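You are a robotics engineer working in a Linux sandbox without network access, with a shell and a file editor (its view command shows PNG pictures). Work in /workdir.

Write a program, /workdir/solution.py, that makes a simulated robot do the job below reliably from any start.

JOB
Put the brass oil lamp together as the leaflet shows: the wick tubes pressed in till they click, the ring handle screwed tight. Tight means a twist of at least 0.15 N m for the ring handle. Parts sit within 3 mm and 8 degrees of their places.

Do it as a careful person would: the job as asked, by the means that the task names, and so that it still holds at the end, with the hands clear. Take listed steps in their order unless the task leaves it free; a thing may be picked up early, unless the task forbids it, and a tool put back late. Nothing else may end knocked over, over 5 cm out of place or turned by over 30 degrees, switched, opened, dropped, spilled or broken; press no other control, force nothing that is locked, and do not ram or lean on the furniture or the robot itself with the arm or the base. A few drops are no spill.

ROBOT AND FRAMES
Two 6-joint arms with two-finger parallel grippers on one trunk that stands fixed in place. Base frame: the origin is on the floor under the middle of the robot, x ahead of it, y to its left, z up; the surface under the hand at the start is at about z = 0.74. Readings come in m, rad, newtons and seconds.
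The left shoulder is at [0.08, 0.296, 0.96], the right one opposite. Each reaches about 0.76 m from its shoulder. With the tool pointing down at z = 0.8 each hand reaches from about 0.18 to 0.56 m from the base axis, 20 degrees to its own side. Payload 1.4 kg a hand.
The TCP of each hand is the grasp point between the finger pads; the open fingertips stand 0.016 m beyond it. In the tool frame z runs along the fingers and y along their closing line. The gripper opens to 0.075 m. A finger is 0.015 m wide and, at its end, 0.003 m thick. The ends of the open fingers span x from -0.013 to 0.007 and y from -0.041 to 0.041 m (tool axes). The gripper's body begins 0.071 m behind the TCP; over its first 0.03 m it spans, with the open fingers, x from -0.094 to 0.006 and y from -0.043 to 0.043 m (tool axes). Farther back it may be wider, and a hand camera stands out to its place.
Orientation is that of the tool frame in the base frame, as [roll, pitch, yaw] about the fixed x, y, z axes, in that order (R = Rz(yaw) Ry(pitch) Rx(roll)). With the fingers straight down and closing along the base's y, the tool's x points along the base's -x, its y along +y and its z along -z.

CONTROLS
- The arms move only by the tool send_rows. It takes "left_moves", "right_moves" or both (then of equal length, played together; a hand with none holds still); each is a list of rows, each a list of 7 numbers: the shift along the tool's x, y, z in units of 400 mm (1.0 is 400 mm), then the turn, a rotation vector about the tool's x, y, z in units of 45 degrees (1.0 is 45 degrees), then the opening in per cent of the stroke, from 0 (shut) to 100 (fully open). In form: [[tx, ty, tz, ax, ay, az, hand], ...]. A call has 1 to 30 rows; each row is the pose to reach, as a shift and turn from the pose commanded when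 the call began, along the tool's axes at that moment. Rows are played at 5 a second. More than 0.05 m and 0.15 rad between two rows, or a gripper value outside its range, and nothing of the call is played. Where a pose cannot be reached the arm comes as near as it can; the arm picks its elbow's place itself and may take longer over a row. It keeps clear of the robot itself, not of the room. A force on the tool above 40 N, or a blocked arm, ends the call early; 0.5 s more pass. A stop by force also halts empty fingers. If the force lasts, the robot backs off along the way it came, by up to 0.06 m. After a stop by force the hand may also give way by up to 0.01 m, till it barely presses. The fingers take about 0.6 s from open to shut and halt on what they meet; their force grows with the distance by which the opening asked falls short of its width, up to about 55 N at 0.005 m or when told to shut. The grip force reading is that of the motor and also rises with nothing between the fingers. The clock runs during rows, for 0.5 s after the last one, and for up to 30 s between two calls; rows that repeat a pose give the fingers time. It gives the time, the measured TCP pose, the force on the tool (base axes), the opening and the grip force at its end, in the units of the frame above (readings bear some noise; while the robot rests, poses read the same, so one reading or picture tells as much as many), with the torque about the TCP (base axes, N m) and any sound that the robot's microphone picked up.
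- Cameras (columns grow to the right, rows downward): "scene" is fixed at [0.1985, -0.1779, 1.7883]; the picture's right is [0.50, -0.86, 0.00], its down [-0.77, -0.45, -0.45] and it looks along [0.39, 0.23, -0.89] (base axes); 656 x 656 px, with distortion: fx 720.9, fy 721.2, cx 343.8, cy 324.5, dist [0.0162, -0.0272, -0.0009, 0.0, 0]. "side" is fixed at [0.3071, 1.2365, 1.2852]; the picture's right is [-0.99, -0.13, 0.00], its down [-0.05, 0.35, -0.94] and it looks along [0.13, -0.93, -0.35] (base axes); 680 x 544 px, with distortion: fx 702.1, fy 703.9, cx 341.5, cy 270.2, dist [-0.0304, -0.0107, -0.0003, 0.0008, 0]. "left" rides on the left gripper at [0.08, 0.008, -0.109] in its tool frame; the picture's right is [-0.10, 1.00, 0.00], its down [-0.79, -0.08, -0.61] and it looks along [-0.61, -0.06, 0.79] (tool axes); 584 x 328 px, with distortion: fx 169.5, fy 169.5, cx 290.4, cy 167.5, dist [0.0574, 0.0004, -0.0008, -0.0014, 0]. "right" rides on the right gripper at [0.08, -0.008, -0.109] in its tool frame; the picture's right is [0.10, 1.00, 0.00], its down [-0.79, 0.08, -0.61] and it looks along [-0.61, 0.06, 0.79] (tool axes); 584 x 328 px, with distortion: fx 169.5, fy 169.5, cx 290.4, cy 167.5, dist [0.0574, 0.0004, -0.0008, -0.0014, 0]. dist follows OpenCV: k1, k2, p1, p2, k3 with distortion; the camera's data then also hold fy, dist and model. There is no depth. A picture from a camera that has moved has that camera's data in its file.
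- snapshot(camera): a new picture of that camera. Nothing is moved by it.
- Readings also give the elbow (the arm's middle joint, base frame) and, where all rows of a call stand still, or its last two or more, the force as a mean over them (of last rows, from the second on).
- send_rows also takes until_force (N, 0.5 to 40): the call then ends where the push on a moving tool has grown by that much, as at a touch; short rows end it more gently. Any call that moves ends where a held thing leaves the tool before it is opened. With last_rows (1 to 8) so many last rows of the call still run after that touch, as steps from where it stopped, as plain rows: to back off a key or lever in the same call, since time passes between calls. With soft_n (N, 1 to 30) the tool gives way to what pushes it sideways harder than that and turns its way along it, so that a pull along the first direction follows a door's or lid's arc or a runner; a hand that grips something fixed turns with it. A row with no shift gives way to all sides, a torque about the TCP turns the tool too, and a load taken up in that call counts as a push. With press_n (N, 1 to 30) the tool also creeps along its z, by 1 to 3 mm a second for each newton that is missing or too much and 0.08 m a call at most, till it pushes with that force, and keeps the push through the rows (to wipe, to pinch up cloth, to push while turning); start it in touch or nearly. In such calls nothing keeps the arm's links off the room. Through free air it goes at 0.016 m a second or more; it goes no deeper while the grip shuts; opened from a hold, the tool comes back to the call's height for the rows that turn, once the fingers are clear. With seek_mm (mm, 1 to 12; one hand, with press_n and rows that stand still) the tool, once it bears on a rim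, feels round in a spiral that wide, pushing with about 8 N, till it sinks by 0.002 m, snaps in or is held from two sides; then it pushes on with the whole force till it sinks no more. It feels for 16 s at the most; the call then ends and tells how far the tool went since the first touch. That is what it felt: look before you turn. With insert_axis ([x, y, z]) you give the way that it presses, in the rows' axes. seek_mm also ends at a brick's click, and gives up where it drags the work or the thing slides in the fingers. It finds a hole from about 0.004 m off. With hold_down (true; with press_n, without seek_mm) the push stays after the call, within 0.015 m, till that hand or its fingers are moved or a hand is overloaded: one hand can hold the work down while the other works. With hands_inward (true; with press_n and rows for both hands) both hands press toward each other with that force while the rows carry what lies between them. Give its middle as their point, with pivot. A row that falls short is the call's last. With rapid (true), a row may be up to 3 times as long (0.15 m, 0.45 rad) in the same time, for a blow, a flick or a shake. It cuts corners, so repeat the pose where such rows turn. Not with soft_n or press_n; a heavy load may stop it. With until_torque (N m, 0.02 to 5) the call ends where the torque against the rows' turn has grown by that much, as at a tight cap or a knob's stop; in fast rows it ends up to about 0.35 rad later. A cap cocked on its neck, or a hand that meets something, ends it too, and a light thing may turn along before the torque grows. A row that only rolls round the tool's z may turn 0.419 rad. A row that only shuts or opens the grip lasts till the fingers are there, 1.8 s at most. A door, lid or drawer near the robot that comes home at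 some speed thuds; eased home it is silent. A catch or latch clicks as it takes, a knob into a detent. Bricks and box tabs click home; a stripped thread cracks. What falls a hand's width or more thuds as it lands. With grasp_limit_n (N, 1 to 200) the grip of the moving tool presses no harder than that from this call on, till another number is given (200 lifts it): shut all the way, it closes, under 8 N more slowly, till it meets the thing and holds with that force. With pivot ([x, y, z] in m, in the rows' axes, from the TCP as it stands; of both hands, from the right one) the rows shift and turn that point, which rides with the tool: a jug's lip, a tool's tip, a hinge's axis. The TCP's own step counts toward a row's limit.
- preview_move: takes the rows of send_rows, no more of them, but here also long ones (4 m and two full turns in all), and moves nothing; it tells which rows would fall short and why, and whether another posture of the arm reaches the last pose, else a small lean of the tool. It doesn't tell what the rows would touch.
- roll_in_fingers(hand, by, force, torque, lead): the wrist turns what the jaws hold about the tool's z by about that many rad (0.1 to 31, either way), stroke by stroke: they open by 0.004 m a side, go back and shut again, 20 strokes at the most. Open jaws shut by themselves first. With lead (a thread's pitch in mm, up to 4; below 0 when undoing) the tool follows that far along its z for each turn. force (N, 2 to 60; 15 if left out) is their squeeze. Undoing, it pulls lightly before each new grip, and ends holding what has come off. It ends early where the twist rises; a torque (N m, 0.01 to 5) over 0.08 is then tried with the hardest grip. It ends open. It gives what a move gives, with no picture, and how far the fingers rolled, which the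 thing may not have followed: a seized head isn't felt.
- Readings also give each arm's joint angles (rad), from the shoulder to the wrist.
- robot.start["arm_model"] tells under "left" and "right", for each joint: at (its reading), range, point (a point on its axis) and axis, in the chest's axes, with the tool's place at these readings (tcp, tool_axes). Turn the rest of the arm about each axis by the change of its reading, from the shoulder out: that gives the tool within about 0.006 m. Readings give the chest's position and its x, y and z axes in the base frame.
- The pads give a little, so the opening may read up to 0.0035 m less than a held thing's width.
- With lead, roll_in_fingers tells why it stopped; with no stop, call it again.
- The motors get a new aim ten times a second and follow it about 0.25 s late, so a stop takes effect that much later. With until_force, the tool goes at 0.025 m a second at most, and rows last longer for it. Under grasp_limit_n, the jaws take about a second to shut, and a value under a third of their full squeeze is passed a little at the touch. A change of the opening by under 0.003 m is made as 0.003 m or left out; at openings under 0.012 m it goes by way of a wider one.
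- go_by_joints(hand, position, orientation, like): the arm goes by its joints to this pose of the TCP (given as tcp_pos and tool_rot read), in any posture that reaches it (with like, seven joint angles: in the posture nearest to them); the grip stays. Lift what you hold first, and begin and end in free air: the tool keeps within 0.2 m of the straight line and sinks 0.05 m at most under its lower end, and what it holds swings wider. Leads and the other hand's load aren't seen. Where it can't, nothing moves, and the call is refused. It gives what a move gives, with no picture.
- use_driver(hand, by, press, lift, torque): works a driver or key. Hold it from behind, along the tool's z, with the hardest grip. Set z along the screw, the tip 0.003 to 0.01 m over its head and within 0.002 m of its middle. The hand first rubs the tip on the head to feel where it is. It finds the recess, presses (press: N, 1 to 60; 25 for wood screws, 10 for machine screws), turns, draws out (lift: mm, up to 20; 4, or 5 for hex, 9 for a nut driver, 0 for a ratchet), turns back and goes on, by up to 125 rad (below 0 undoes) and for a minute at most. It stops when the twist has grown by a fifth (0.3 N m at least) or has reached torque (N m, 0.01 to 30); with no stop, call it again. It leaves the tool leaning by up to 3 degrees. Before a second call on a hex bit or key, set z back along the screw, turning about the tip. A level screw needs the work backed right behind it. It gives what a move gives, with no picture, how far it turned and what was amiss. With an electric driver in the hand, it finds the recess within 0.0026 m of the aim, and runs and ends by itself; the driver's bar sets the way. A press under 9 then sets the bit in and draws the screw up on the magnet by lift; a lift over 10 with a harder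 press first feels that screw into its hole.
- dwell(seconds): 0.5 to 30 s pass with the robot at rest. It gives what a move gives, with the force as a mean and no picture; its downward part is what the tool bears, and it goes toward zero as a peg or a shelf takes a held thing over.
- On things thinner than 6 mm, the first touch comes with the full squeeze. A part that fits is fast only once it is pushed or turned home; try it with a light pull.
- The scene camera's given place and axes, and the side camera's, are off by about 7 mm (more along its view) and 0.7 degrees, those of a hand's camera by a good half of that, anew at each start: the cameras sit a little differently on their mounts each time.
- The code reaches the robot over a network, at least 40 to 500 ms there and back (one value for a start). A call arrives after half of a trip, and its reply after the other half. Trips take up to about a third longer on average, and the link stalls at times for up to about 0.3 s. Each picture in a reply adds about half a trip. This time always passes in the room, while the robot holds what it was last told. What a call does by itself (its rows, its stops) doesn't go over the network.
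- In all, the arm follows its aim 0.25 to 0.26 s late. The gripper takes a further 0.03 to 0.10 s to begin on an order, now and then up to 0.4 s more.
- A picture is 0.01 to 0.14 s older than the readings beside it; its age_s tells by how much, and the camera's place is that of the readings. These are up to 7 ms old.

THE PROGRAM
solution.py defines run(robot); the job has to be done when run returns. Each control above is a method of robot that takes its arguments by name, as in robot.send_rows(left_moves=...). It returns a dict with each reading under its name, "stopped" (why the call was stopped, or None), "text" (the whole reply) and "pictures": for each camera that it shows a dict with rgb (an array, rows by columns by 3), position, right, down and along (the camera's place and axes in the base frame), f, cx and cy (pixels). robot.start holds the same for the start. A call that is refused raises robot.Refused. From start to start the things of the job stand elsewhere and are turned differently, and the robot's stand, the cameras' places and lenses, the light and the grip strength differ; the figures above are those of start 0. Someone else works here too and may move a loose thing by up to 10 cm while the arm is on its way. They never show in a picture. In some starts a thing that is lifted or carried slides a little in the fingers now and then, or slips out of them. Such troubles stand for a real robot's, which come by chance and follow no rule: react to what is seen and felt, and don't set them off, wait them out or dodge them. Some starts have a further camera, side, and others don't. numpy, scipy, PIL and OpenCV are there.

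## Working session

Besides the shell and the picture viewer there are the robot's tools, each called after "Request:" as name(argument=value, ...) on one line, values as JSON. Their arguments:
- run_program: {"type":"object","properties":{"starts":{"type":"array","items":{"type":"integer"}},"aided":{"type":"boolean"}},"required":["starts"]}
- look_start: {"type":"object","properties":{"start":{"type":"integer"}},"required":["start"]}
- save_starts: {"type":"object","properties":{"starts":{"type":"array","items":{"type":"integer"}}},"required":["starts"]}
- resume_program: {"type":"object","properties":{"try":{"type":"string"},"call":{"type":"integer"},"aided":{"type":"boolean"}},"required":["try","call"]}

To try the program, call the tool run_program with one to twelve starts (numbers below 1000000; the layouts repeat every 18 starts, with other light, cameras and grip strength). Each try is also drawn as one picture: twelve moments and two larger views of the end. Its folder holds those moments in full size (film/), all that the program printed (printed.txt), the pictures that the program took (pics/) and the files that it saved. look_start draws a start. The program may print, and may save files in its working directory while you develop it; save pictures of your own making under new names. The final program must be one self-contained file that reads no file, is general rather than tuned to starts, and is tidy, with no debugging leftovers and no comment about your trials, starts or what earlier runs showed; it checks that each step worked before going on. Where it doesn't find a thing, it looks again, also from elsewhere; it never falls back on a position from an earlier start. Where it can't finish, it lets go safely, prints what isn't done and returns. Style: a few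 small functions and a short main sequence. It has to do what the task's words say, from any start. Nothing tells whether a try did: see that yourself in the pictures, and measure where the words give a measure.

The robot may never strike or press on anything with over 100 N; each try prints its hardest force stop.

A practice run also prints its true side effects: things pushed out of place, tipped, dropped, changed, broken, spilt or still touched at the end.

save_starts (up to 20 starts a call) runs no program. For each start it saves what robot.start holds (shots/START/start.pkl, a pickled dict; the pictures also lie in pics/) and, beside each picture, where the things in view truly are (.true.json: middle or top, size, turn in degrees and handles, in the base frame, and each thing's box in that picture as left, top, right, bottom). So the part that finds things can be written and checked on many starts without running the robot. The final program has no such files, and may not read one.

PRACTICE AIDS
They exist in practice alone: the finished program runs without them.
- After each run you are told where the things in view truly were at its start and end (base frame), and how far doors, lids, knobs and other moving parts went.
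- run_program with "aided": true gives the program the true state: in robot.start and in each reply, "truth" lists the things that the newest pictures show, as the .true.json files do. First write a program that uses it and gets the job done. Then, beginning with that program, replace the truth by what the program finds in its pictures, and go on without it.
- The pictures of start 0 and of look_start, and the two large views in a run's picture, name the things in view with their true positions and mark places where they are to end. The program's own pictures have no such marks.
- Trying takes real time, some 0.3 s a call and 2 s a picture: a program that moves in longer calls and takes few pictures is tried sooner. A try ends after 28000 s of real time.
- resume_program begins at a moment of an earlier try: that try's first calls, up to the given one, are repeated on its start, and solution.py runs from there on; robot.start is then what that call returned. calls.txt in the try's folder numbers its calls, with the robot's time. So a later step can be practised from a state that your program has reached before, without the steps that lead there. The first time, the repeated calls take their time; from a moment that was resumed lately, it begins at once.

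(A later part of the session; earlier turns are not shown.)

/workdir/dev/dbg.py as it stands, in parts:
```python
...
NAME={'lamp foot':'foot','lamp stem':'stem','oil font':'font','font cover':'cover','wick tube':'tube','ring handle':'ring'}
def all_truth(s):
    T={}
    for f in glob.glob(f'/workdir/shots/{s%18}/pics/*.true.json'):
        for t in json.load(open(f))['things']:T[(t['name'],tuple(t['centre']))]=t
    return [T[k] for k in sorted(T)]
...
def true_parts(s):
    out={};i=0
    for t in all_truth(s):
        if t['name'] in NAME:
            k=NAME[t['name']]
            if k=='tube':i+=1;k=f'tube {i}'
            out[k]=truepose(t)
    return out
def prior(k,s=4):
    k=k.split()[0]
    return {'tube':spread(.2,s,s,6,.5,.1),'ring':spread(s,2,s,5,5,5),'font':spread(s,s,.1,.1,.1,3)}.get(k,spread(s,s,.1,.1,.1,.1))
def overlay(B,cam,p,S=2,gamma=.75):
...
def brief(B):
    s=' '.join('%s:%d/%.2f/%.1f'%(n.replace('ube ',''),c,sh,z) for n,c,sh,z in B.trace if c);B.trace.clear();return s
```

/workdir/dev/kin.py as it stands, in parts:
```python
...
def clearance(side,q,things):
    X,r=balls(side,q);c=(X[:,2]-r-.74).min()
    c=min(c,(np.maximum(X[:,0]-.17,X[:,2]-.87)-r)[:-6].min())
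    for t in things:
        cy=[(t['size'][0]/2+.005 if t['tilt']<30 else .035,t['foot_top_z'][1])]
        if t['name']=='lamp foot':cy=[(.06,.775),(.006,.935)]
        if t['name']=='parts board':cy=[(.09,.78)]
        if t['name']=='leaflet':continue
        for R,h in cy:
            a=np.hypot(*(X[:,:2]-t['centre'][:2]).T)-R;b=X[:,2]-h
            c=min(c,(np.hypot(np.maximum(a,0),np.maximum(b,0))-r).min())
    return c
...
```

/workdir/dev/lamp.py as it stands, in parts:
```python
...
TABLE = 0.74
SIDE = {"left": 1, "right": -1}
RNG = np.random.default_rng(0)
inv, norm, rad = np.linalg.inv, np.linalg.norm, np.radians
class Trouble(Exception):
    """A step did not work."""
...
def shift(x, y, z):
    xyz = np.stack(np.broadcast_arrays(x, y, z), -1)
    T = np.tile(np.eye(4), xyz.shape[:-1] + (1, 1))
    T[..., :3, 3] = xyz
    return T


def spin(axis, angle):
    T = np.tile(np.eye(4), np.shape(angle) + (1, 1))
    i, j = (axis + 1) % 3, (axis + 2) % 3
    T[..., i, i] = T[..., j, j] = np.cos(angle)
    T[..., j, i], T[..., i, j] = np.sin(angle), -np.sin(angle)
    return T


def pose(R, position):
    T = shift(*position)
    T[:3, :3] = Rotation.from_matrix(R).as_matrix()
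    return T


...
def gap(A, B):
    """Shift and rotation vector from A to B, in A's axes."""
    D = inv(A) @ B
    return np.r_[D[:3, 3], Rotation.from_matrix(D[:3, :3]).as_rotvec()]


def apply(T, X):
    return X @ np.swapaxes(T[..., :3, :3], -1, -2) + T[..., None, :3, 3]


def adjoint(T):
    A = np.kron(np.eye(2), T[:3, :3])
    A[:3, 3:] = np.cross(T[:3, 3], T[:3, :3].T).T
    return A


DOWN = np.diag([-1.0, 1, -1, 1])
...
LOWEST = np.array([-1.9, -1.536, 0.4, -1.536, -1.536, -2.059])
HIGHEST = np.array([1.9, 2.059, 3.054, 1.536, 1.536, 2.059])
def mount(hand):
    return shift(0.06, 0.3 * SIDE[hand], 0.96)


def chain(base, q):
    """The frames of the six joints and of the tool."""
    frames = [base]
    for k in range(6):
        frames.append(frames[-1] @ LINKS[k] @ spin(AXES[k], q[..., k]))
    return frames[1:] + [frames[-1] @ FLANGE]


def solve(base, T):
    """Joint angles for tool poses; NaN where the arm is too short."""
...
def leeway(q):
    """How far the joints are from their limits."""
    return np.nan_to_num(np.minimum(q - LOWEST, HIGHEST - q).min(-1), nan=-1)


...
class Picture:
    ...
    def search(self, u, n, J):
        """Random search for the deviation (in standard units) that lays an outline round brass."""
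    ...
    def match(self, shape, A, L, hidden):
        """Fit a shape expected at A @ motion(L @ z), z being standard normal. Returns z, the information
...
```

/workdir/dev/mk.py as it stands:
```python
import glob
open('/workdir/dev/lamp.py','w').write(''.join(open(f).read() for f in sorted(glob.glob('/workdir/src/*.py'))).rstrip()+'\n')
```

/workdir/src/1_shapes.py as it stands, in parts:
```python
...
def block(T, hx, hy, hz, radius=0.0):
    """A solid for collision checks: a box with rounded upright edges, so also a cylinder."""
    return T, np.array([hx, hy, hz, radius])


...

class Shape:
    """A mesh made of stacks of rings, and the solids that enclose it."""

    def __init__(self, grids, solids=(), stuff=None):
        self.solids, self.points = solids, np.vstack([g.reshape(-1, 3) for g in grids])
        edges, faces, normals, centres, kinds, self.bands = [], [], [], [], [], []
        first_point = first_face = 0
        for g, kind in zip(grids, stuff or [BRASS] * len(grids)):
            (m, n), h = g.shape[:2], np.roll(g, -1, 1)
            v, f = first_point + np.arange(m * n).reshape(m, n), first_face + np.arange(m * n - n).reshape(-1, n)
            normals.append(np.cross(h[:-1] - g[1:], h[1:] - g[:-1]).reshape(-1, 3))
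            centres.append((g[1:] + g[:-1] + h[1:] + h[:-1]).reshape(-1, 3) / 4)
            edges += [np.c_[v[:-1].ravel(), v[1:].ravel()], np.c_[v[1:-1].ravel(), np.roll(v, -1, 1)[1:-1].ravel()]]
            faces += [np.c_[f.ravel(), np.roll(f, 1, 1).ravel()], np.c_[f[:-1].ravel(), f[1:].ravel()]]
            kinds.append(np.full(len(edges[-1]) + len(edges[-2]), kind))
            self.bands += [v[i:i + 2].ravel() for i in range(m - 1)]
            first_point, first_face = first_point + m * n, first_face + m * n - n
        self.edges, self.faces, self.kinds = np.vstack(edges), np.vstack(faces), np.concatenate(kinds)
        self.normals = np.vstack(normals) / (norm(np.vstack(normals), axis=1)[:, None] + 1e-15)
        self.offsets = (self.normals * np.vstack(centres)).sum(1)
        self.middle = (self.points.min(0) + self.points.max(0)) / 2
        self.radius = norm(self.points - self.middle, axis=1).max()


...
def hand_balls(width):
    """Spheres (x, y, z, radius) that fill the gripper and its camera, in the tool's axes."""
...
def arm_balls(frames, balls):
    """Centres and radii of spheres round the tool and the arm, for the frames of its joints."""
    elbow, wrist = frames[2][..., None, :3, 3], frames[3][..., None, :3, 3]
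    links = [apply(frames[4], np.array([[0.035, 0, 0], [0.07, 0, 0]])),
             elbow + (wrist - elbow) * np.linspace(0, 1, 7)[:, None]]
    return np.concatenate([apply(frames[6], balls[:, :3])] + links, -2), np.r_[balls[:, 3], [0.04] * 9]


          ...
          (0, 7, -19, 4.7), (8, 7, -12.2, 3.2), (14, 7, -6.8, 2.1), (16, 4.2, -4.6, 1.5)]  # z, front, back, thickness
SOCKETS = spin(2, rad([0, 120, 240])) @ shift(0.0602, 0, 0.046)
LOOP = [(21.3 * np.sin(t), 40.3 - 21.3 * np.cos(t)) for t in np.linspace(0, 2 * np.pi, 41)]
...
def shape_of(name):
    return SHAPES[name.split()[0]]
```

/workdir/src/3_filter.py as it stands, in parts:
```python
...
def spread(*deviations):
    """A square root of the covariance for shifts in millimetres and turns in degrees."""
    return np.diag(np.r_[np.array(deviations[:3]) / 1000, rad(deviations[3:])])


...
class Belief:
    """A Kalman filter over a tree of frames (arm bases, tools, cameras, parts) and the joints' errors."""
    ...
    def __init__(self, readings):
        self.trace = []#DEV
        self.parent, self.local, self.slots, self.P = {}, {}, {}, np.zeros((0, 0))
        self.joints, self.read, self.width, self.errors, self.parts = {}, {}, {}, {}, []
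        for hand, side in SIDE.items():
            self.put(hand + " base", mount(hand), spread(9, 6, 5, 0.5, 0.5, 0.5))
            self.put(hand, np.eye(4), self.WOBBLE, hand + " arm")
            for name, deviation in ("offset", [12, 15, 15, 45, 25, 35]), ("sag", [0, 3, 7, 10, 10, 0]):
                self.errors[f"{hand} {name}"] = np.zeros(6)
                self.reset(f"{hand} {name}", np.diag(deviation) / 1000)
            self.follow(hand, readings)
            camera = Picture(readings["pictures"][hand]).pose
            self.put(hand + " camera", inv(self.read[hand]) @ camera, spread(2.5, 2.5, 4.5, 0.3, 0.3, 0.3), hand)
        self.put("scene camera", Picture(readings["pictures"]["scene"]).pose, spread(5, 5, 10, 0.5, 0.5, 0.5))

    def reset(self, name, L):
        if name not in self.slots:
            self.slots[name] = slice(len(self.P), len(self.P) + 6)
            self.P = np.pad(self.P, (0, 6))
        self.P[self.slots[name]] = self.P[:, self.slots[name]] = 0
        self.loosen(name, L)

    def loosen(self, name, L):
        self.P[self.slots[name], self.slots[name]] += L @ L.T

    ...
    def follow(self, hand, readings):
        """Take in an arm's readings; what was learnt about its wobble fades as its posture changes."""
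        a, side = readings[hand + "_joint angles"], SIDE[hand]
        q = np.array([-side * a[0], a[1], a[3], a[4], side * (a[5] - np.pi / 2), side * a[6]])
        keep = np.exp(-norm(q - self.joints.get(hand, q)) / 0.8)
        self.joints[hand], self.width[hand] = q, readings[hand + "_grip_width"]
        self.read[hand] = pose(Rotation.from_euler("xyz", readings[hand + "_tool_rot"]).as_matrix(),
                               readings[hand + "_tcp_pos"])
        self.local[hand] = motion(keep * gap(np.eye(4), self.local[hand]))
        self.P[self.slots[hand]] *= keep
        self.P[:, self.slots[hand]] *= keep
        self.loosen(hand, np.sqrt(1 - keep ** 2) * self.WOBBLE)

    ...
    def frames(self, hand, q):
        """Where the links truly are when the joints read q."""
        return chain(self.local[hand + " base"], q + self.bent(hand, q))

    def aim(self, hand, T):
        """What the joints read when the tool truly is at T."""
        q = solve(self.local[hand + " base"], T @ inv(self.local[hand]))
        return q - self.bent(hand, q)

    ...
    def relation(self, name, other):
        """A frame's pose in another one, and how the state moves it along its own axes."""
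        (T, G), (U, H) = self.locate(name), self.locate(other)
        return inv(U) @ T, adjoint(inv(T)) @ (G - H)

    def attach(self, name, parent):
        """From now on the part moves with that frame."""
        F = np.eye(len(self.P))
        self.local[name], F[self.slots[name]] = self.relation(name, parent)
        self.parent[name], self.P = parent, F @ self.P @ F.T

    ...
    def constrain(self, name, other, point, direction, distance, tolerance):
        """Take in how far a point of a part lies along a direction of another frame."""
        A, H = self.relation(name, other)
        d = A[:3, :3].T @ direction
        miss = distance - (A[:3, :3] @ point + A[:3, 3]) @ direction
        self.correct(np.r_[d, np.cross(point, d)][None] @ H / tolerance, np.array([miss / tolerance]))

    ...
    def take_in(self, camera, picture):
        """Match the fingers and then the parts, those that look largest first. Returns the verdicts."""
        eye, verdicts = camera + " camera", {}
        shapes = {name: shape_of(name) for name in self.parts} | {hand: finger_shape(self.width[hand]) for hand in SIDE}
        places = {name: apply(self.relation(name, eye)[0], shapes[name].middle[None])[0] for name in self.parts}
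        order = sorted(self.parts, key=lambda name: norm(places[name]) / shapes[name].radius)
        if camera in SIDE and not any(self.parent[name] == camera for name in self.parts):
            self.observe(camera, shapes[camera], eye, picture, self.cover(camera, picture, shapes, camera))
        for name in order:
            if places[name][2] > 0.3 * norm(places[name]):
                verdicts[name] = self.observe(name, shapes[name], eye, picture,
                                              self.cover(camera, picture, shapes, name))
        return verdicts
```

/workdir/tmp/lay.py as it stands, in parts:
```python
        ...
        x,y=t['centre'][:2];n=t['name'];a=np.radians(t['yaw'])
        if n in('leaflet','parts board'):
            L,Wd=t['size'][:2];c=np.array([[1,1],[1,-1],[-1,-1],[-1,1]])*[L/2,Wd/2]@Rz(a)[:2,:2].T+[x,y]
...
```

```bash
cd /workdir; python - <<'E'
s=open('src/3_filter.py').read()
s=s.replace('''            for name, deviation in ("offset", [12, 15, 15, 45, 25, 35]), ("sag", [0, 3, 7, 10, 10, 0]):
                self.errors[f"{hand} {name}"] = np.zeros(6)
                self.reset(f"{hand} {name}", np.diag(deviation) / 1000)
''','''            self.errors |= {hand + " offset": np.zeros(6), hand + " sag": np.array([0, 0, 0, 0.012, 0.019, 0])}
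            self.reset(hand + " offset", np.diag([12, 15, 15, 45, 25, 35]) / 1000)
            self.reset(hand + " sag", np.diag([0, 2, 3, 8, 8, 0]) / 1000)
''')
s=s.replace("self.errors, self.parts = {}, {}, {}, {}, []","self.errors, self.parts = {}, {}, {}, {}, []\n        self.fixtures = []")
s=s.rstrip()+'''

    def held(self, hand):
        return next((name for name in self.parts if self.parent[name] == hand), None)

    def solids(self, but=()):
        return self.fixtures + [(self[name] @ T, size) for name in self.parts if name not in but
                                and self.parent[name] not in SIDE for T, size in shape_of(name).solids]

    def clearance(self, hand, q, width, solids, load=False, partner=True):
        """The least gap between the arm (with its load) and the room, for each posture."""
        balls = hand_balls(width)
        balls[:, 3] += 0.04 * norm(balls[:, :3], axis=1)
        if load and self.held(hand):
            points = apply(self.local[self.held(hand)], shape_of(self.held(hand)).points[::7])
            balls = np.r_[np.c_[points, 0 * points[:, 0]], balls]
        centres, radii = arm_balls(self.frames(hand, q), balls)
        least = (centres[..., 2] - TABLE - radii).min(-1)
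        for T, size in solids + [PLATFORM]:
            least = np.minimum(least, (distance(centres, T, size) - radii).min(-1))
        if partner:
            other = PARTNER[hand]
            others, sizes = arm_balls(self.frames(other, self.joints[other]), hand_balls(self.width[other]))
            squares = (centres ** 2).sum(-1)[..., None] + (others ** 2).sum(-1) - 2 * centres @ others.T
            least = np.minimum(least, (np.sqrt(abs(squares)) - radii[:, None] - sizes).min((-1, -2)))
        return least


'''
open('src/3_filter.py','w').write(s)
s=open('src/1_shapes.py').read()
s=s.replace('''class Shape:''','''def distance(X, T, size):
    a = abs((X - T[:3, 3]) @ T[:3, :3]) - size[:3]
    out = np.maximum(a, 0)
    side = np.hypot(out[..., 0], out[..., 1]) + np.minimum(np.maximum(a[..., 0], a[..., 1]), 0) - size[3]
    return np.hypot(np.maximum(side, 0), out[..., 2]) + np.minimum(np.maximum(side, a[..., 2]), 0)


class Shape:''')
s=s.replace('SOCKETS = ','PLATFORM = block(shift(0, 0, 0.76), 0.15, 0.45, 0.1)\nSOCKETS = ')
open('src/1_shapes.py','w').write(s)
s=open('src/0_geometry.py').read()
s=s.replace('RNG = ','PARTNER = {"left": "right", "right": "left"}\nRNG = ')
open('src/0_geometry.py','w').write(s)
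E
cat > src/5_arm.py <<'E'
# ---------------------------------------------------------------- moving and looking

def raised(T, height):
    return shift(0, 0, height) @ T


def between(q0, q1, step):
    return np.linspace(q0, q1, int(abs(q1 - q0).max() / step) + 2)[1:]


class Arm:
    SLACK = np.array([5, 13, 7, 7, 7, 7]) / 1000  # how far friction lets each joint trail its command

    def __init__(self, robot, belief, hand):
        self.robot, self.belief, self.hand = robot, belief, hand
        self.sent, self.opening, self.trim = belief.read[hand], 100, np.zeros(6)

    @property
    def joints(self):
        return solve(mount(self.hand), self.belief.read[self.hand])

    def call(self, control, **arguments):
        self.reply = getattr(self.robot, control)(**arguments)
        for hand in SIDE:
            self.belief.follow(hand, self.reply)
        return self.reply

    def look(self, camera=None):
        camera = camera or self.hand
        data = self.call("snapshot", camera=camera)["pictures"][camera]
        return self.belief.take_in(camera, Picture(data))

    def play(self, poses, **options):
        """Send the tool through poses as the motors count them. Returns False if it was stopped."""
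        for first in range(0, len(poses), 30):
            rows = [[*(gap(self.sent, T) / np.repeat([0.4, np.pi / 4], 3)).tolist(), self.opening]
                    for T in poses[first:first + 30]]
            if self.call("send_rows", **{self.hand + "_moves": rows}, **options)["stopped"]:
                self.sent = self.belief.read[self.hand]
                return False
            self.sent = poses[first:first + 30][-1]
        return True

    def follow(self, postures, step=0.04, **options):
        """Go through postures in straight lines of the joints, at most `step` metres to a row."""
        poses, last = [], solve(mount(self.hand), self.sent)
        for q in postures:
            fine = chain(mount(self.hand), np.linspace(last, q, 9))[6]
            moves = np.array([gap(A, B) for A, B in zip(fine, fine[1:])])
            count = int(8 * max(norm(moves[:, :3], axis=1).max(), norm(moves[:, 3:], axis=1).max() / 3) / step) + 1
            poses += list(chain(mount(self.hand), np.linspace(last, q, count + 1)[1:])[6])
            last = q
        return self.play(poses, **options)

    def grip(self, width, **options):
        self.opening = float(np.clip(width / 0.075 * 100, 0, 100))
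        self.play([self.sent] * 3, **options)

    def travel(self, goal):
        """Move to a posture along a way that is clear of everything."""
        belief, start = self.belief, self.joints
        solids, width = belief.solids(), max(belief.width[self.hand], self.opening * 0.00075)
        ends = belief.clearance(self.hand, np.array([start, goal]), width, solids, True)
        for scatter in np.r_[0, np.repeat([0.25, 0.5, 0.8], 60)]:
            stops = np.linspace(start, goal, 4)
            stops[1:3] += scatter * (RNG.normal(size=6) + 0.6 * RNG.normal(size=(2, 6))) * [0.6, 0.7, 0.7, 1, 0.7, 0.6]
            stops[1:3] = np.clip(stops[1:3], LOWEST + 0.05, HIGHEST - 0.05)
            way = np.vstack([between(a, b, 0.03) for a, b in zip(stops, stops[1:])])
            need = np.minimum(0.025, np.minimum(ends[0] - 0.002 + 0.04 * norm(way - start, axis=1),
                                                ends[1] - 0.002 + 0.04 * norm(way - goal, axis=1)))
            if (all((belief.clearance(self.hand, way[k::4], width, solids, True) > need[k::4]).all()
                    for k in range(min(4, len(way))))):
                if self.follow(stops[1:]):
                    return
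                raise Trouble("the arm met something on its way")
        raise Trouble("no clear way for the arm")

    def column(self, T, top, bottom=0.0):
        """Postures for an upright line over a pose."""
        q = self.belief.aim(self.hand, raised(T, np.linspace(top, bottom, int(abs(top - bottom) / 0.012) + 2)))
        if leeway(q).min() < 0:
            raise Trouble("the arm does not reach")
        return q

    def approach(self, T, height, tolerance, point=np.zeros(3)):
        """Come down on a pose from that height, again and again till `point` of the tool is near enough.
        Each joint starts from beyond its slack, so that it ends the same way each time."""
        for attempt in range(5):
            way = self.column(T, height)
            heading = np.where(way[-1] > way[0], 1, -1)
            lead = heading * np.clip(3 * self.SLACK - abs(way[-1] - way[0]), 0, 1)
            back = list(way[::-3] + self.trim) if attempt else []
            way = way + self.trim + heading * self.SLACK
            if not self.follow(back + [way[0] - lead - heading * self.SLACK] * 2 + list(way)):
                raise Trouble("the hand met something")
            self.trim += 0.85 * (self.belief.aim(self.hand, T) - self.joints)
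            miss = (apply(self.belief[self.hand], point[None]) - apply(T, point[None]))[0]
            print("   miss", (miss * 1000).round(1), (self.trim * 1000).round(0))#DEV
            if norm(miss[:2]) < tolerance * (1 + attempt / 4) and abs(miss[2]) < 0.0025:
                break
        return miss

    def slide(self, rise, step=0.012, **options):
        """Move the command straight up or down."""
        return self.play(list(raised(self.sent, np.linspace(0, rise, int(abs(rise) / step) + 2)[1:])), **options)


E
cat > src/6_plan.py <<'E'
# ---------------------------------------------------------------- choosing holds

HOLDS = {  # height on the part's axis, width and opening (mm), leans of the tool (degrees), depths in the pads (mm)
    "foot": (178, 8, 45, range(-80, 81, 10), [0]),
    "stem": (64, 30, 52, range(-70, 51, 10), [4]),
    "font": (51, 42, 66, range(-60, 41, 10), [9]),
    "cover": (7, 49, 72, range(-60, 41, 10), [7, 10]),
    "tube": (17, 18, 38, [*range(-130, -39, 10), *range(40, 131, 10)], [6, 9]),
    "ring": (8, 21, 40, [*range(-130, -39, 10), *range(40, 131, 10)], [4, 8]),
}
TURNS = spin(2, rad(np.arange(0, 360, 10)))


def holds(name):
    """Poses of the tool in a part's frame, each good for any turn about the part's axis."""
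    height, _, _, leans, depths = HOLDS[name.split()[0]]
    return [(lean, shift(0, 0, height / 1000) @ spin(1, rad(lean)) @ DOWN @ shift(0.002, 0, -depth / 1000))
            for lean in leans for depth in depths]


def ease(belief, hand, poses, rise, width, solids):
    """How good each pose is to come down on from `rise` above; minus infinity where it can't be done."""
    q = belief.aim(hand, raised(poses[:, None], np.array([0, rise / 3, rise])))
    room, score = leeway(q).min(1), np.full(len(poses), -np.inf)
    fit = room > 0.05
    if fit.any():
        free = belief.clearance(hand, q[fit], width, solids, partner=False).min(1)
        score[fit] = np.where(free > 0.001, -0.05 / room[fit] - 0.002 / np.clip(free, 0.001, 0.02), -np.inf)
    return score


def best_turn(belief, hand, frame, hold, rise, width, solids):
    poses = frame @ TURNS @ hold
    score = ease(belief, hand, poses, rise, width, solids)
    return score.max(), poses[score.argmax()]


def plan(belief, name, target, rise, hands=SIDE, prefer=0):
    """The best hand and hold to take a part and to bring it down on `target` from `rise` above."""
    opening, options = HOLDS[name.split()[0]][2] / 1000, []
    for hand in hands:
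        for lean, hold in holds(name):
            take, T = best_turn(belief, hand, belief[name], hold, 0.05, opening, belief.solids())
            if take > -np.inf:
                put, U = best_turn(belief, hand, target, hold, rise, opening, belief.solids([name]))
                options.append((take + put - abs(lean - prefer) / 150, hand, T, U, lean))
    options = [option for option in options if option[0] > -np.inf]
    return max(options, key=lambda option: option[0]) if options else None


E
cat > dev/harness.py <<'E'
import os,re,time
from dbg import *
import lamp
S=int(re.search(r'start(\d+)',os.getcwd()).group(1)) if 'start' in os.getcwd() else 0
N=[0];LOG=[]
_look=lamp.Belief.take_in
def take_in(B,cam,p):
    v=_look(B,cam,p);N[0]+=1;print(' pic',N[0],cam,brief(B))
    cv2.imwrite('o%03d_%s.jpg'%(N[0],cam),overlay(B,cam,p,2))
    LOG.append(dict(n=N[0],cam=cam,data=p.data,rel={n:B.relation(n,cam+' camera')[0] for n in B.parts+list(SIDE)},width=dict(B.width),parent=dict(B.parent)))
    return v
lamp.Belief.take_in=take_in
def tell(r,*names):
    for t in r.get('truth') or []:
        if NAME.get(t['name']) in names:print('   TRUE',t['name'],t['centre'],'yaw',t['yaw'],'tilt',t['tilt'],t['foot_top_z'],{k:v for k,v in t.items() if k not in('name','centre','yaw','tilt','foot_top_z','size','box')} or '')
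def said(arm):
    r=arm.reply;h=arm.hand;t=[l for l in r['text'].split('\n') if not re.match(r'(left|right)_|time|chest',l)]
    print('   >',r['stopped'],t,'w',r[h+'_grip_width'],'g',r[h+'_grasp_force'],'F',r[h+'_wrist_force'],'M',r[h+'_moment'])
def setup(robot):
    B=Belief(robot.start)
    for k,T in true_parts(S).items():B.put(k,T,prior(k,2));B.parts.append(k)
    for t in all_truth(S):
        if t['name']=='parts board':B.fixtures.append(block(shift(*t['centre'])@spin(2,rad(t['yaw'])),.075,.05,.013))
    return B,{h:Arm(robot,B,h) for h in SIDE}
def rest(h):return shift(.24,.44*SIDE[h],1.0)@spin(2,.5*SIDE[h])@DOWN
def park(a):a.travel(a.belief.aim(a.hand,rest(a.hand)))
def save():pickle.dump(LOG,open('log.pkl','wb'))
E
cat > solution.py <<'E'
import sys;sys.path.insert(0,'/workdir/dev')
from harness import *
def pick(a,name,T):
    B=a.belief;h,w,o,_,_=HOLDS[name.split()[0]];hold=inv(B[name])@T
    a.opening=o/.75;a.travel(B.aim(a.hand,raised(T,.05)));a.look()
    a.approach(B[name]@hold,.04,.002);a.look();a.grip(0);said(a)
    B.attach(name,a.hand);B.loosen(name,adjoint(inv(B.local[name]))@spread(.7,3,.7,3,1,3))
    for z in(-.02,.02):B.constrain(name,a.hand,np.array([0,0,h/1000+z]),np.array([0,1,0]),0,.0004)
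    a.slide(.05);a.look();tell(a.reply,name.split()[0]);print(' est',B[name][:3,3],B[name][:3,2],'moved in hand',gap(inv(hold),B.local[name])*[1e3,1e3,1e3,57,57,57])
def goal(a,name,frame,U):
    B=a.belief;poses=frame@spin(2,rad(np.arange(0,360,2)))@inv(B.local[name])
    return poses[np.argmax((poses[:,:3,:3]*U[:3,:3]).sum((1,2)))]
def drop(a,name,parent,up):
    B=a.belief;w=HOLDS[name.split()[0]][1]/1000
    B.attach(name,parent);a.grip(w+.016);B.loosen(name,spread(2,2,4,2,2,2));a.look();a.slide(up,.02);a.look();tell(a.reply,'foot',name.split()[0]);print(' local',B.local[name][:3,3]*1000,B.local[name][:3,2])
def run(robot):
  try:
    B,A=setup(robot)
    for a in A.values():park(a);a.look()
    a.look('scene')
    spot=shift(.31,0,TABLE)
    sc,h,T,U,lean=plan(B,'foot',spot,.04);a=A[h];print('foot',sc,h,lean)
    pick(a,'foot',T);U=goal(a,'foot',spot,U);a.travel(B.aim(h,raised(U,.04)));a.look();U=goal(a,'foot',spot,U);a.approach(raised(U,.005),.03,.01);a.slide(-.008);said(a);drop(a,'foot',None,.05)
    B.constrain('foot',None,np.zeros(3),np.array([0,0,1]),TABLE,.0001)
    for name,z,pref in(('stem',.035,25),('font',.105,0),('cover',.161,0)):
        park(a);rise=.194-z+.025
        sc,h,T,U,lean=plan(B,name,B['foot']@shift(0,0,z),rise,prefer=pref);a=A[h];print(name,sc,h,lean)
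        pick(a,name,T);top=lambda:goal(a,name,B['foot']@shift(0,0,.194),U)
        a.travel(B.aim(h,raised(top(),.03)));a.look();pt=B.local[name][:3,3]
        a.approach(raised(top(),.004),.025,.001,pt);a.look();tell(a.reply,'foot',name);print(' rel',B.relation(name,'foot')[0][:3,3]*1000,B.relation(name,'foot')[0][:3,2])
        a.slide(-.02,.004);said(a);a.look();tell(a.reply,'foot',name);print(' rel',B.relation(name,'foot')[0][:3,3]*1000,B.relation(name,'foot')[0][:3,2])
        d=B.relation(name,'foot')[0][2,3]-z
        a.slide(-d-.003,.008);said(a);a.look();tell(a.reply,'foot',name);print(' rel',B.relation(name,'foot')[0][:3,3]*1000,B.relation(name,'foot')[0][:3,2])
        drop(a,name,'foot',rise)
    park(a)
  finally: save()
E
python dev/mk.py
```

```text
(no output)
```

Request:
run_program(starts=[1], aided=true)

```text
start 1: the program crashed; ended at 3 s after 2 calls; force stops 0; side effects: none; picture: runs/010_start1/film.png
truly, at the start (base frame, m): lamp foot middle [0.458, 0.081, 0.837], turned -80.0 degrees; lamp stem middle [0.596, 0.273, 0.775], turned 33.0 degrees; oil font middle [0.397, 0.262, 0.768], turned 129.0 degrees; font cover middle [0.427, -0.355, 0.753], turned 78.0 degrees; wick tube middle [0.543, 0.018, 0.749], turned -91.0 degrees; wick tube middle [0.586, 0.061, 0.749], turned -60.0 degrees; wick tube middle [0.362, -0.148, 0.749], turned -141.0 degrees; ring handle middle [0.457, -0.139, 0.748], turned -133.0 degrees; parts board middle [0.541, -0.172, 0.753], turned -104.0 degrees
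truly, at the end (base frame, m): lamp foot middle [0.458, 0.081, 0.837], turned -80.0 degrees; lamp stem middle [0.596, 0.273, 0.775], turned 33.0 degrees; oil font middle [0.397, 0.262, 0.768], turned 129.0 degrees; font cover middle [0.427, -0.355, 0.753], turned 78.0 degrees; wick tube middle [0.543, 0.018, 0.749], turned -91.0 degrees; wick tube middle [0.586, 0.061, 0.749], turned -60.0 degrees; wick tube middle [0.362, -0.148, 0.749], turned -141.0 degrees; ring handle middle [0.457, -0.139, 0.748], turned -133.0 degrees; parts board middle [0.541, -0.172, 0.753], turned -104.0 degrees
Traceback (most recent call last):
  File "solution.py", line 19, in run
    for a in A.values():park(a);a.look()
                                ~~~~~~^^
  File "/workdir/dev/lamp.py", line 610, in look
    data = self.call("snapshot", camera=camera)["pictures"][camera]
           ~~~~~~~~~^^^^^^^^^^^^^^^^^^^^^^^^^^^
  File "/workdir/dev/lamp.py", line 605, in call
    self.belief.follow(hand, self.reply)
    ~~~~~~~~~~~~~~~~~~^^^^^^^^^^^^^^^^^^
  File "/workdir/dev/lamp.py", line 441, in follow
    a, side = readings[hand + "_joint angles"], SIDE[hand]
              ~~~~~~~~^^^^^^^^^^^^^^^^^^^^^^^^
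KeyError: 'left_joint angles'
```

```bash
cd /workdir; python - <<'E'
s=open('src/5_arm.py').read()
s=s.replace('''        data = self.call("snapshot", camera=camera)["pictures"][camera]
        return self.belief.take_in(camera, Picture(data))
''','''        self.shot = self.robot.snapshot(camera=camera)
        return self.belief.take_in(camera, Picture(self.shot["pictures"][camera]))
''')
open('src/5_arm.py','w').write(s)
s=open('src/3_filter.py').read()
s=s.replace('''            camera = Picture(readings["pictures"][hand]).pose
            self.put(hand + " camera", inv(self.read[hand]) @ camera, spread(2.5, 2.5, 4.5, 0.3, 0.3, 0.3), hand)
''','''            self.given[hand] = inv(self.read[hand]) @ Picture(readings["pictures"][hand]).pose
            self.put(hand + " camera", self.given[hand], spread(2.5, 2.5, 4.5, 0.3, 0.3, 0.3), hand)
''')
s=s.replace("self.fixtures = []","self.fixtures, self.given = [], {}")
s=s.replace('''        eye, verdicts = camera + " camera", {}
''','''        eye, verdicts = camera + " camera", {}
        if camera in SIDE:
            self.read[camera] = picture.pose @ inv(self.given[camera])
''')
open('src/3_filter.py','w').write(s)
E
sed -i 's/tell(a.reply/tell(a.shot/g' solution.py; python dev/mk.py
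```

```text
(no output)
```

Request:
run_program(starts=[1], aided=true)

```text
start 1: the program crashed; ended at 84 s after 49 calls; force stops 1, the hardest at 40 N; side effects: none; picture: runs/011_start1/film.png
truly, at the start (base frame, m): lamp foot middle [0.458, 0.081, 0.837], turned -80.0 degrees; lamp stem middle [0.596, 0.273, 0.775], turned 33.0 degrees; oil font middle [0.397, 0.262, 0.768], turned 129.0 degrees; font cover middle [0.427, -0.355, 0.753], turned 78.0 degrees; wick tube middle [0.543, 0.018, 0.749], turned -91.0 degrees; wick tube middle [0.586, 0.061, 0.749], turned -60.0 degrees; wick tube middle [0.362, -0.148, 0.749], turned -141.0 degrees; ring handle middle [0.457, -0.139, 0.748], turned -133.0 degrees; parts board middle [0.541, -0.172, 0.753], turned -104.0 degrees
truly, at the end (base frame, m): lamp foot middle [0.309, 0.003, 0.837], turned -99.0 degrees; lamp stem middle [0.378, -0.09, 0.754], turned -34.0 degrees; oil font middle [0.397, 0.262, 0.768], turned 129.0 degrees; font cover middle [0.427, -0.355, 0.753], turned 78.0 degrees; wick tube middle [0.543, 0.018, 0.749], turned -91.0 degrees; wick tube middle [0.586, 0.061, 0.749], turned -60.0 degrees; wick tube middle [0.362, -0.148, 0.749], turned -141.0 degrees; ring handle middle [0.457, -0.139, 0.748], turned -133.0 degrees
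.61/0.7 t2:38/0.58/0.6 t3:20/0.35/0.4
   TRUE lamp foot [0.309, 0.004, 0.837] yaw -100.0 tilt 0 [0.74, 0.934] 
   TRUE lamp stem [0.311, 0.0, 0.971] yaw 121.0 tilt 1 [0.935, 1.006] 
 rel [  1.2761  -0.2545 196.9633] [0.0005 0.0065 1.    ]
   > None ["left joints allow a turn about the tool's z of: [0.175, -4.014]"] w 0.027 g 55.3 F [0.7, -1.5, 5.2] M [0.13, 0.15, 0.0]
 pic 15 left foot:54/0.94/0.5 font:183/0.56/0.8 ring:108/0.78/1.7 cover:70/0.97/0.3 t1:31/0.68/0.7 t2:37/0.68/1.3 t3:38/0.68/1.4
   TRUE lamp foot [0.309, 0.004, 0.837] yaw -100.0 tilt 0 [0.74, 0.934] 
   TRUE lamp stem [0.316, 0.0, 0.969] yaw 122.0 tilt 3 [0.933, 1.005] 
 rel [ -0.8632  11.0254 194.8851] [ 0.0157 -0.0626  0.9979]
   > stopped in row 12 (left hand): the force on the tool passed its limit at 40 N (the readings are from after the stop); the commanded pose is now the measured one ["left joints allow a turn about the tool's z of: [0.175, -4.014]", 'stops so far: 1, the hardest at 40 N', 'stopped in row 12 (left hand): the force on the tool passed its limit at 40 N (the readings are from after the stop); the commanded pose is now the measured one'] w 0.027 g 55.6 F [-0.3, 0.1, -0.7] M [-0.03, -0.08, 0.05]
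 pic 16 left stem:46/0.67/1.4 font:220/0.67/1.5 ring:112/0.82/1.4 cover:74/0.96/1.2 t1:34/0.50/0.9 t2:38/0.66/0.4 t3:39/0.64/0.2
   TRUE lamp foot [0.309, 0.003, 0.837] yaw -99.0 tilt 0 [0.74, 0.934] 
   TRUE lamp stem [0.324, -0.01, 0.931] yaw 118.0 tilt 46 [0.893, 0.969] 
 rel [  0.7284  47.1396 145.6653] [ 0.0033 -0.2124  0.9772]
 pic 17 left left:177/0.86/0.5 foot:40/1.00/0.6 stem:81/0.02/1.0 font:222/0.67/0.6 ring:112/0.85/1.2 cover:74/0.93/0.7 t1:33/0.48/0.7 t2:37/0.65/0.9 t3:39/0.62/1.1
 pic 18 left left:211/0.92/0.4 foot:64/1.00/1.5 font:135/0.72/0.4 ring:63/0.84/1.1 cover:39/0.74/1.1 t2:23/0.57/0.3 t3:23/0.70/0.3
   TRUE lamp foot [0.309, 0.003, 0.837] yaw -99.0 tilt 0 [0.74, 0.934] 
   TRUE lamp stem [0.378, -0.09, 0.754] yaw -34.0 tilt 91 [0.734, 0.775] 
 local [  0.7398  46.9722 145.6961] [ 0.0031 -0.2116  0.9773]
Traceback (most recent call last):
  File "solution.py", line 27, in run
    sc,h,T,U,lean=plan(B,name,B['foot']@shift(0,0,z),rise,prefer=pref);a=A[h];print(name,sc,h,lean)
    ^^^^^^^^^^^^^
TypeError: cannot unpack non-iterable NoneType object
```

```bash
cd /workdir; cat > dev/mont.py <<'E'
import sys,glob,cv2,numpy as np
# usage: mont.py run cols scale[,x0,y0,x1,y1] n n n   (overlay pictures, 2x)
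run=sorted(glob.glob(f'/workdir/runs/{sys.argv[1]}*'))[0];cols=int(sys.argv[2]);a=[float(x) for x in sys.argv[3].split(',')];ims=[]
for n in sys.argv[4:]:
    im=cv2.imread(glob.glob(f'{run}/o{int(n):03d}_*')[0])
    if len(a)>1:im=im[int(a[2]*2):int(a[4]*2),int(a[1]*2):int(a[3]*2)]
    im=cv2.resize(im,None,fx=a[0]/2,fy=a[0]/2,interpolation=cv2.INTER_AREA if a[0]<2 else cv2.INTER_CUBIC);cv2.putText(im,n,(5,20),0,.7,(0,255,255),2);ims.append(im)
H=max(i.shape[0] for i in ims);W=max(i.shape[1] for i in ims);ims=[np.pad(i,((0,H-i.shape[0]),(0,W-i.shape[1]),(0,0))) for i in ims]
while len(ims)%cols:ims.append(ims[0]*0)
cv2.imwrite('/workdir/tmp/a.png',np.vstack([np.hstack(ims[i:i+cols]) for i in range(0,len(ims),cols)]))
E
head -c 5200 runs/011_start1/printed.txt | cut -c1-190; python dev/mont.py 011 3 2.2,170,40,420,250 10 11 12 13 14 15
```

```text
 pic 1 left left:202/0.50/0.7 foot:236/0.86/1.3 font:181/0.73/1.4 stem:68/0.87/0.9 t2:46/0.74/0.8 t3:35/0.77/0.8
 pic 2 right right:218/0.99/3.2 foot:27/0.96/0.8 ring:112/0.61/0.8 cover:42/0.90/0.5 t1:43/0.79/0.6 t2:48/0.75/1.9 t3:48/0.79/0.9
 pic 3 scene foot:184/0.80/1.4 font:213/0.66/0.9 ring:138/0.48/1.7 stem:71/0.93/0.6 cover:79/0.87/1.2 t1:45/0.76/0.6 t2:42/0.81/1.1 t3:41/0.71/0.9
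foot -0.5321045719435686 left -20
 pic 4 left left:213/0.92/2.7 foot:171/0.98/1.0 stem:122/0.85/0.9 ring:103/0.86/1.3 t3:33/0.58/0.6 cover:54/0.98/0.9 t1:52/0.60/0.7
   miss [-0.6  1.  -0.5] [ 0.  2. -5.  2. -5. -5.]
 pic 5 left left:213/0.94/0.6 foot:253/1.00/2.0 stem:162/0.93/0.7 ring:113/0.89/1.3 t2:18/0.83/1.2 t3:32/0.62/0.3 t1:67/0.73/1.3 cover:61/0.97/0.8
   > None ["left joints allow a turn about the tool's z of: [2.094, -2.094]"] w 0.0077 g 55.7 F [0.4, 1.1, 2.6] M [-0.11, 0.17, -0.02]
 pic 6 left foot:216/0.92/3.2 stem:127/0.90/2.9 ring:103/0.88/2.5 t3:33/0.67/0.4 t1:53/0.62/0.5 cover:54/1.00/1.1
   TRUE lamp foot [0.438, 0.092, 0.841] yaw -83.0 tilt 4 [0.739, 0.943] 
 est [0.4312 0.0965 0.7448] [ 0.068  -0.0366  0.997 ] moved in hand [ 7.1458  7.8662  0.9241  2.2133 -1.953  -0.3696]
 pic 7 left foot:226/0.24/0.4 ring:23/0.91/1.6 t1:29/0.45/0.8 t2:44/0.57/0.6 t3:44/0.70/0.4
   miss [-8.  11.2 -5.8] [ -2. -15.   4. -53.  -3.  -4.]
   miss [-3.6  3.5 -5.2] [  0. -25.   3. -67.  -6.  -3.]
   miss [-1.3 -0.3 -5.1] [  2. -38.   4. -68.  -3.  -4.]
   miss [ 0.7  1.6 -4.6] [  0. -44.  -2. -63.  -8.  -6.]
   miss [-1.2  1.2 -4.4] [ -1. -50.  -9. -61.  -3.  -6.]
   > None ["left joints allow a turn about the tool's z of: [2.094, -2.094]"] w 0.0077 g 56.3 F [1.9, -2.7, 2.1] M [0.21, 0.11, -0.01]
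 pic 8 left left:181/0.80/1.7 foot:240/0.93/1.0 ring:64/0.91/1.6 t1:39/0.44/0.9 t2:45/0.69/0.9 t3:49/0.57/0.4
 pic 9 left left:199/0.80/1.1 foot:167/0.99/1.0 ring:92/0.91/0.7 t1:37/0.49/0.2 cover:32/0.69/0.3 t2:45/0.51/0.4 t3:47/0.53/0.5
   TRUE lamp foot [0.309, 0.004, 0.837] yaw -100.0 tilt 0 [0.74, 0.934] 
 local [307.029    3.6352 741.313 ] [ 0.0014 -0.0002  1.    ]
stem -0.7196666979158516 left 30
 pic 10 left left:218/0.98/0.7 font:378/0.67/2.6 stem:84/1.00/2.4
   miss [19.5  2.4 29.7] [ -1.  -1. -13.  -2.  -0.  -0.]
   miss [3.4 0.5 3.4] [ 0. -0. -3. -1. -4. -4.]
   miss [0.6 0.  1.3] [ -0.   7. -14.   9.  -1.  -6.]
 pic 11 left left:216/0.93/0.6 font:290/0.70/1.5 stem:115/0.99/1.2
   > None ["left joints allow a turn about the tool's z of: [0.524, -0.349]"] w 0.027 g 55.8 F [0.6, 0.5, 2.7] M [0.09, 0.01, 0.0]
 pic 12 left font:399/0.66/1.7 stem:68/1.00/1.3
   TRUE lamp stem [0.59, 0.271, 0.802] yaw 34.0 tilt 4 [0.766, 0.838] 
 est [0.5898 0.2745 0.7678] [ 0.0315 -0.0007  0.9995] moved in hand [ 1.4248  1.9972  0.5902  0.1303 -0.5403 -0.2301]
 pic 13 left foot:50/1.00/1.8 stem:21/1.00/0.7 font:176/0.53/0.6 ring:102/0.85/1.0 cover:66/0.95/1.9 t1:28/0.46/0.5 t2:36/0.64/1.2 t3:37/0.62/0.6
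   miss [-1.6 -1.  -2.7] [ 1. -6. -3. -1.  6. -5.]
   miss [-1.2 -0.4 -1.5] [  2. -11.   1.  -6.   9.  -8.]
 pic 14 left foot:54/0.98/0.5 stem:21/1.00/0.5 font:189/0.53/0.4 ring:119/0.85/0.6 cover:72/0.99/1.0 t1:31/0.61/0.7 t2:38/0.58/0.6 t3:20/0.35/0.4
   TRUE lamp foot [0.309, 0.004, 0.837] yaw -100.0 tilt 0 [0.74, 0.934] 
   TRUE lamp stem [0.311, 0.0, 0.971] yaw 121.0 tilt 1 [0.935, 1.006] 
 rel [  1.2761  -0.2545 196.9633] [0.0005 0.0065 1.    ]
   > None ["left joints allow a turn about the tool's z of: [0.175, -4.014]"] w 0.027 g 55.3 F [0.7, -1.5, 5.2] M [0.13, 0.15, 0.0]
 pic 15 left foot:54/0.94/0.5 font:183/0.56/0.8 ring:108/0.78/1.7 cover:70/0.97/0.3 t1:31/0.68/0.7 t2:37/0.68/1.3 t3:38/0.68/1.4
   TRUE lamp foot [0.309, 0.004, 0.837] yaw -100.0 tilt 0 [0.74, 0.934] 
   TRUE lamp stem [0.316, 0.0, 0.969] yaw 122.0 tilt 3 [0.933, 1.005] 
 rel [ -0.8632  11.0254 194.8851] [ 0.0157 -0.0626  0.9979]
   > stopped in row 12 (left hand): the force on the tool passed its limit at 40 N (the readings are from after the stop); the commanded pose is now the measured one ["left joints allow a tu
 pic 16 left stem:46/0.67/1.4 font:220/0.67/1.5 ring:112/0.82/1.4 cover:74/0.96/1.2 t1:34/0.50/0.9 t2:38/0.66/0.4 t3:39/0.64/0.2
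   TRUE lamp foot [0.309, 0.003, 0.837] yaw -99.0 tilt 0 [0.74, 0.934] 
   TRUE lamp stem [0.324, -0.01, 0.931] yaw 118.0 tilt 46 [0.893, 0.969] 
 rel [  0.7284  47.1396 145.6653] [ 0.0033 -0.2124  0.9772]
 pic 17 left left:177/0.86/0.5 foot:40/1.00/0.6 stem:81/0.02/1.0 font:222/0.67/0.6 ring:112/0.85/1.2 cover:74/0.93/0.7 t1:33/0.48/0.7 t2:37/0.65/0.9 t3:39/0.62/1.1
 pic 18 left left:211/0.92/0.4 foot:64/1.00/1.5 font:135/0.72/0.4 ring:63/0.84/1.1 cover:39/0.74/1.1 t2:23/0.57/0.3 t3:23/0.70/0.3
   TRUE lamp foot [0.309, 0.003, 0.837] yaw -99.0 tilt 0 [0.74, 0.934] 
   TRUE lamp stem [0.378, -0.09, 0.754] yaw -34.0 tilt 91 [0.734, 0.775] 
 local [  0.7398  46.9722 145.6961] [ 0.0031 -0.2116  0.9773]
Traceback (most recent call 
```

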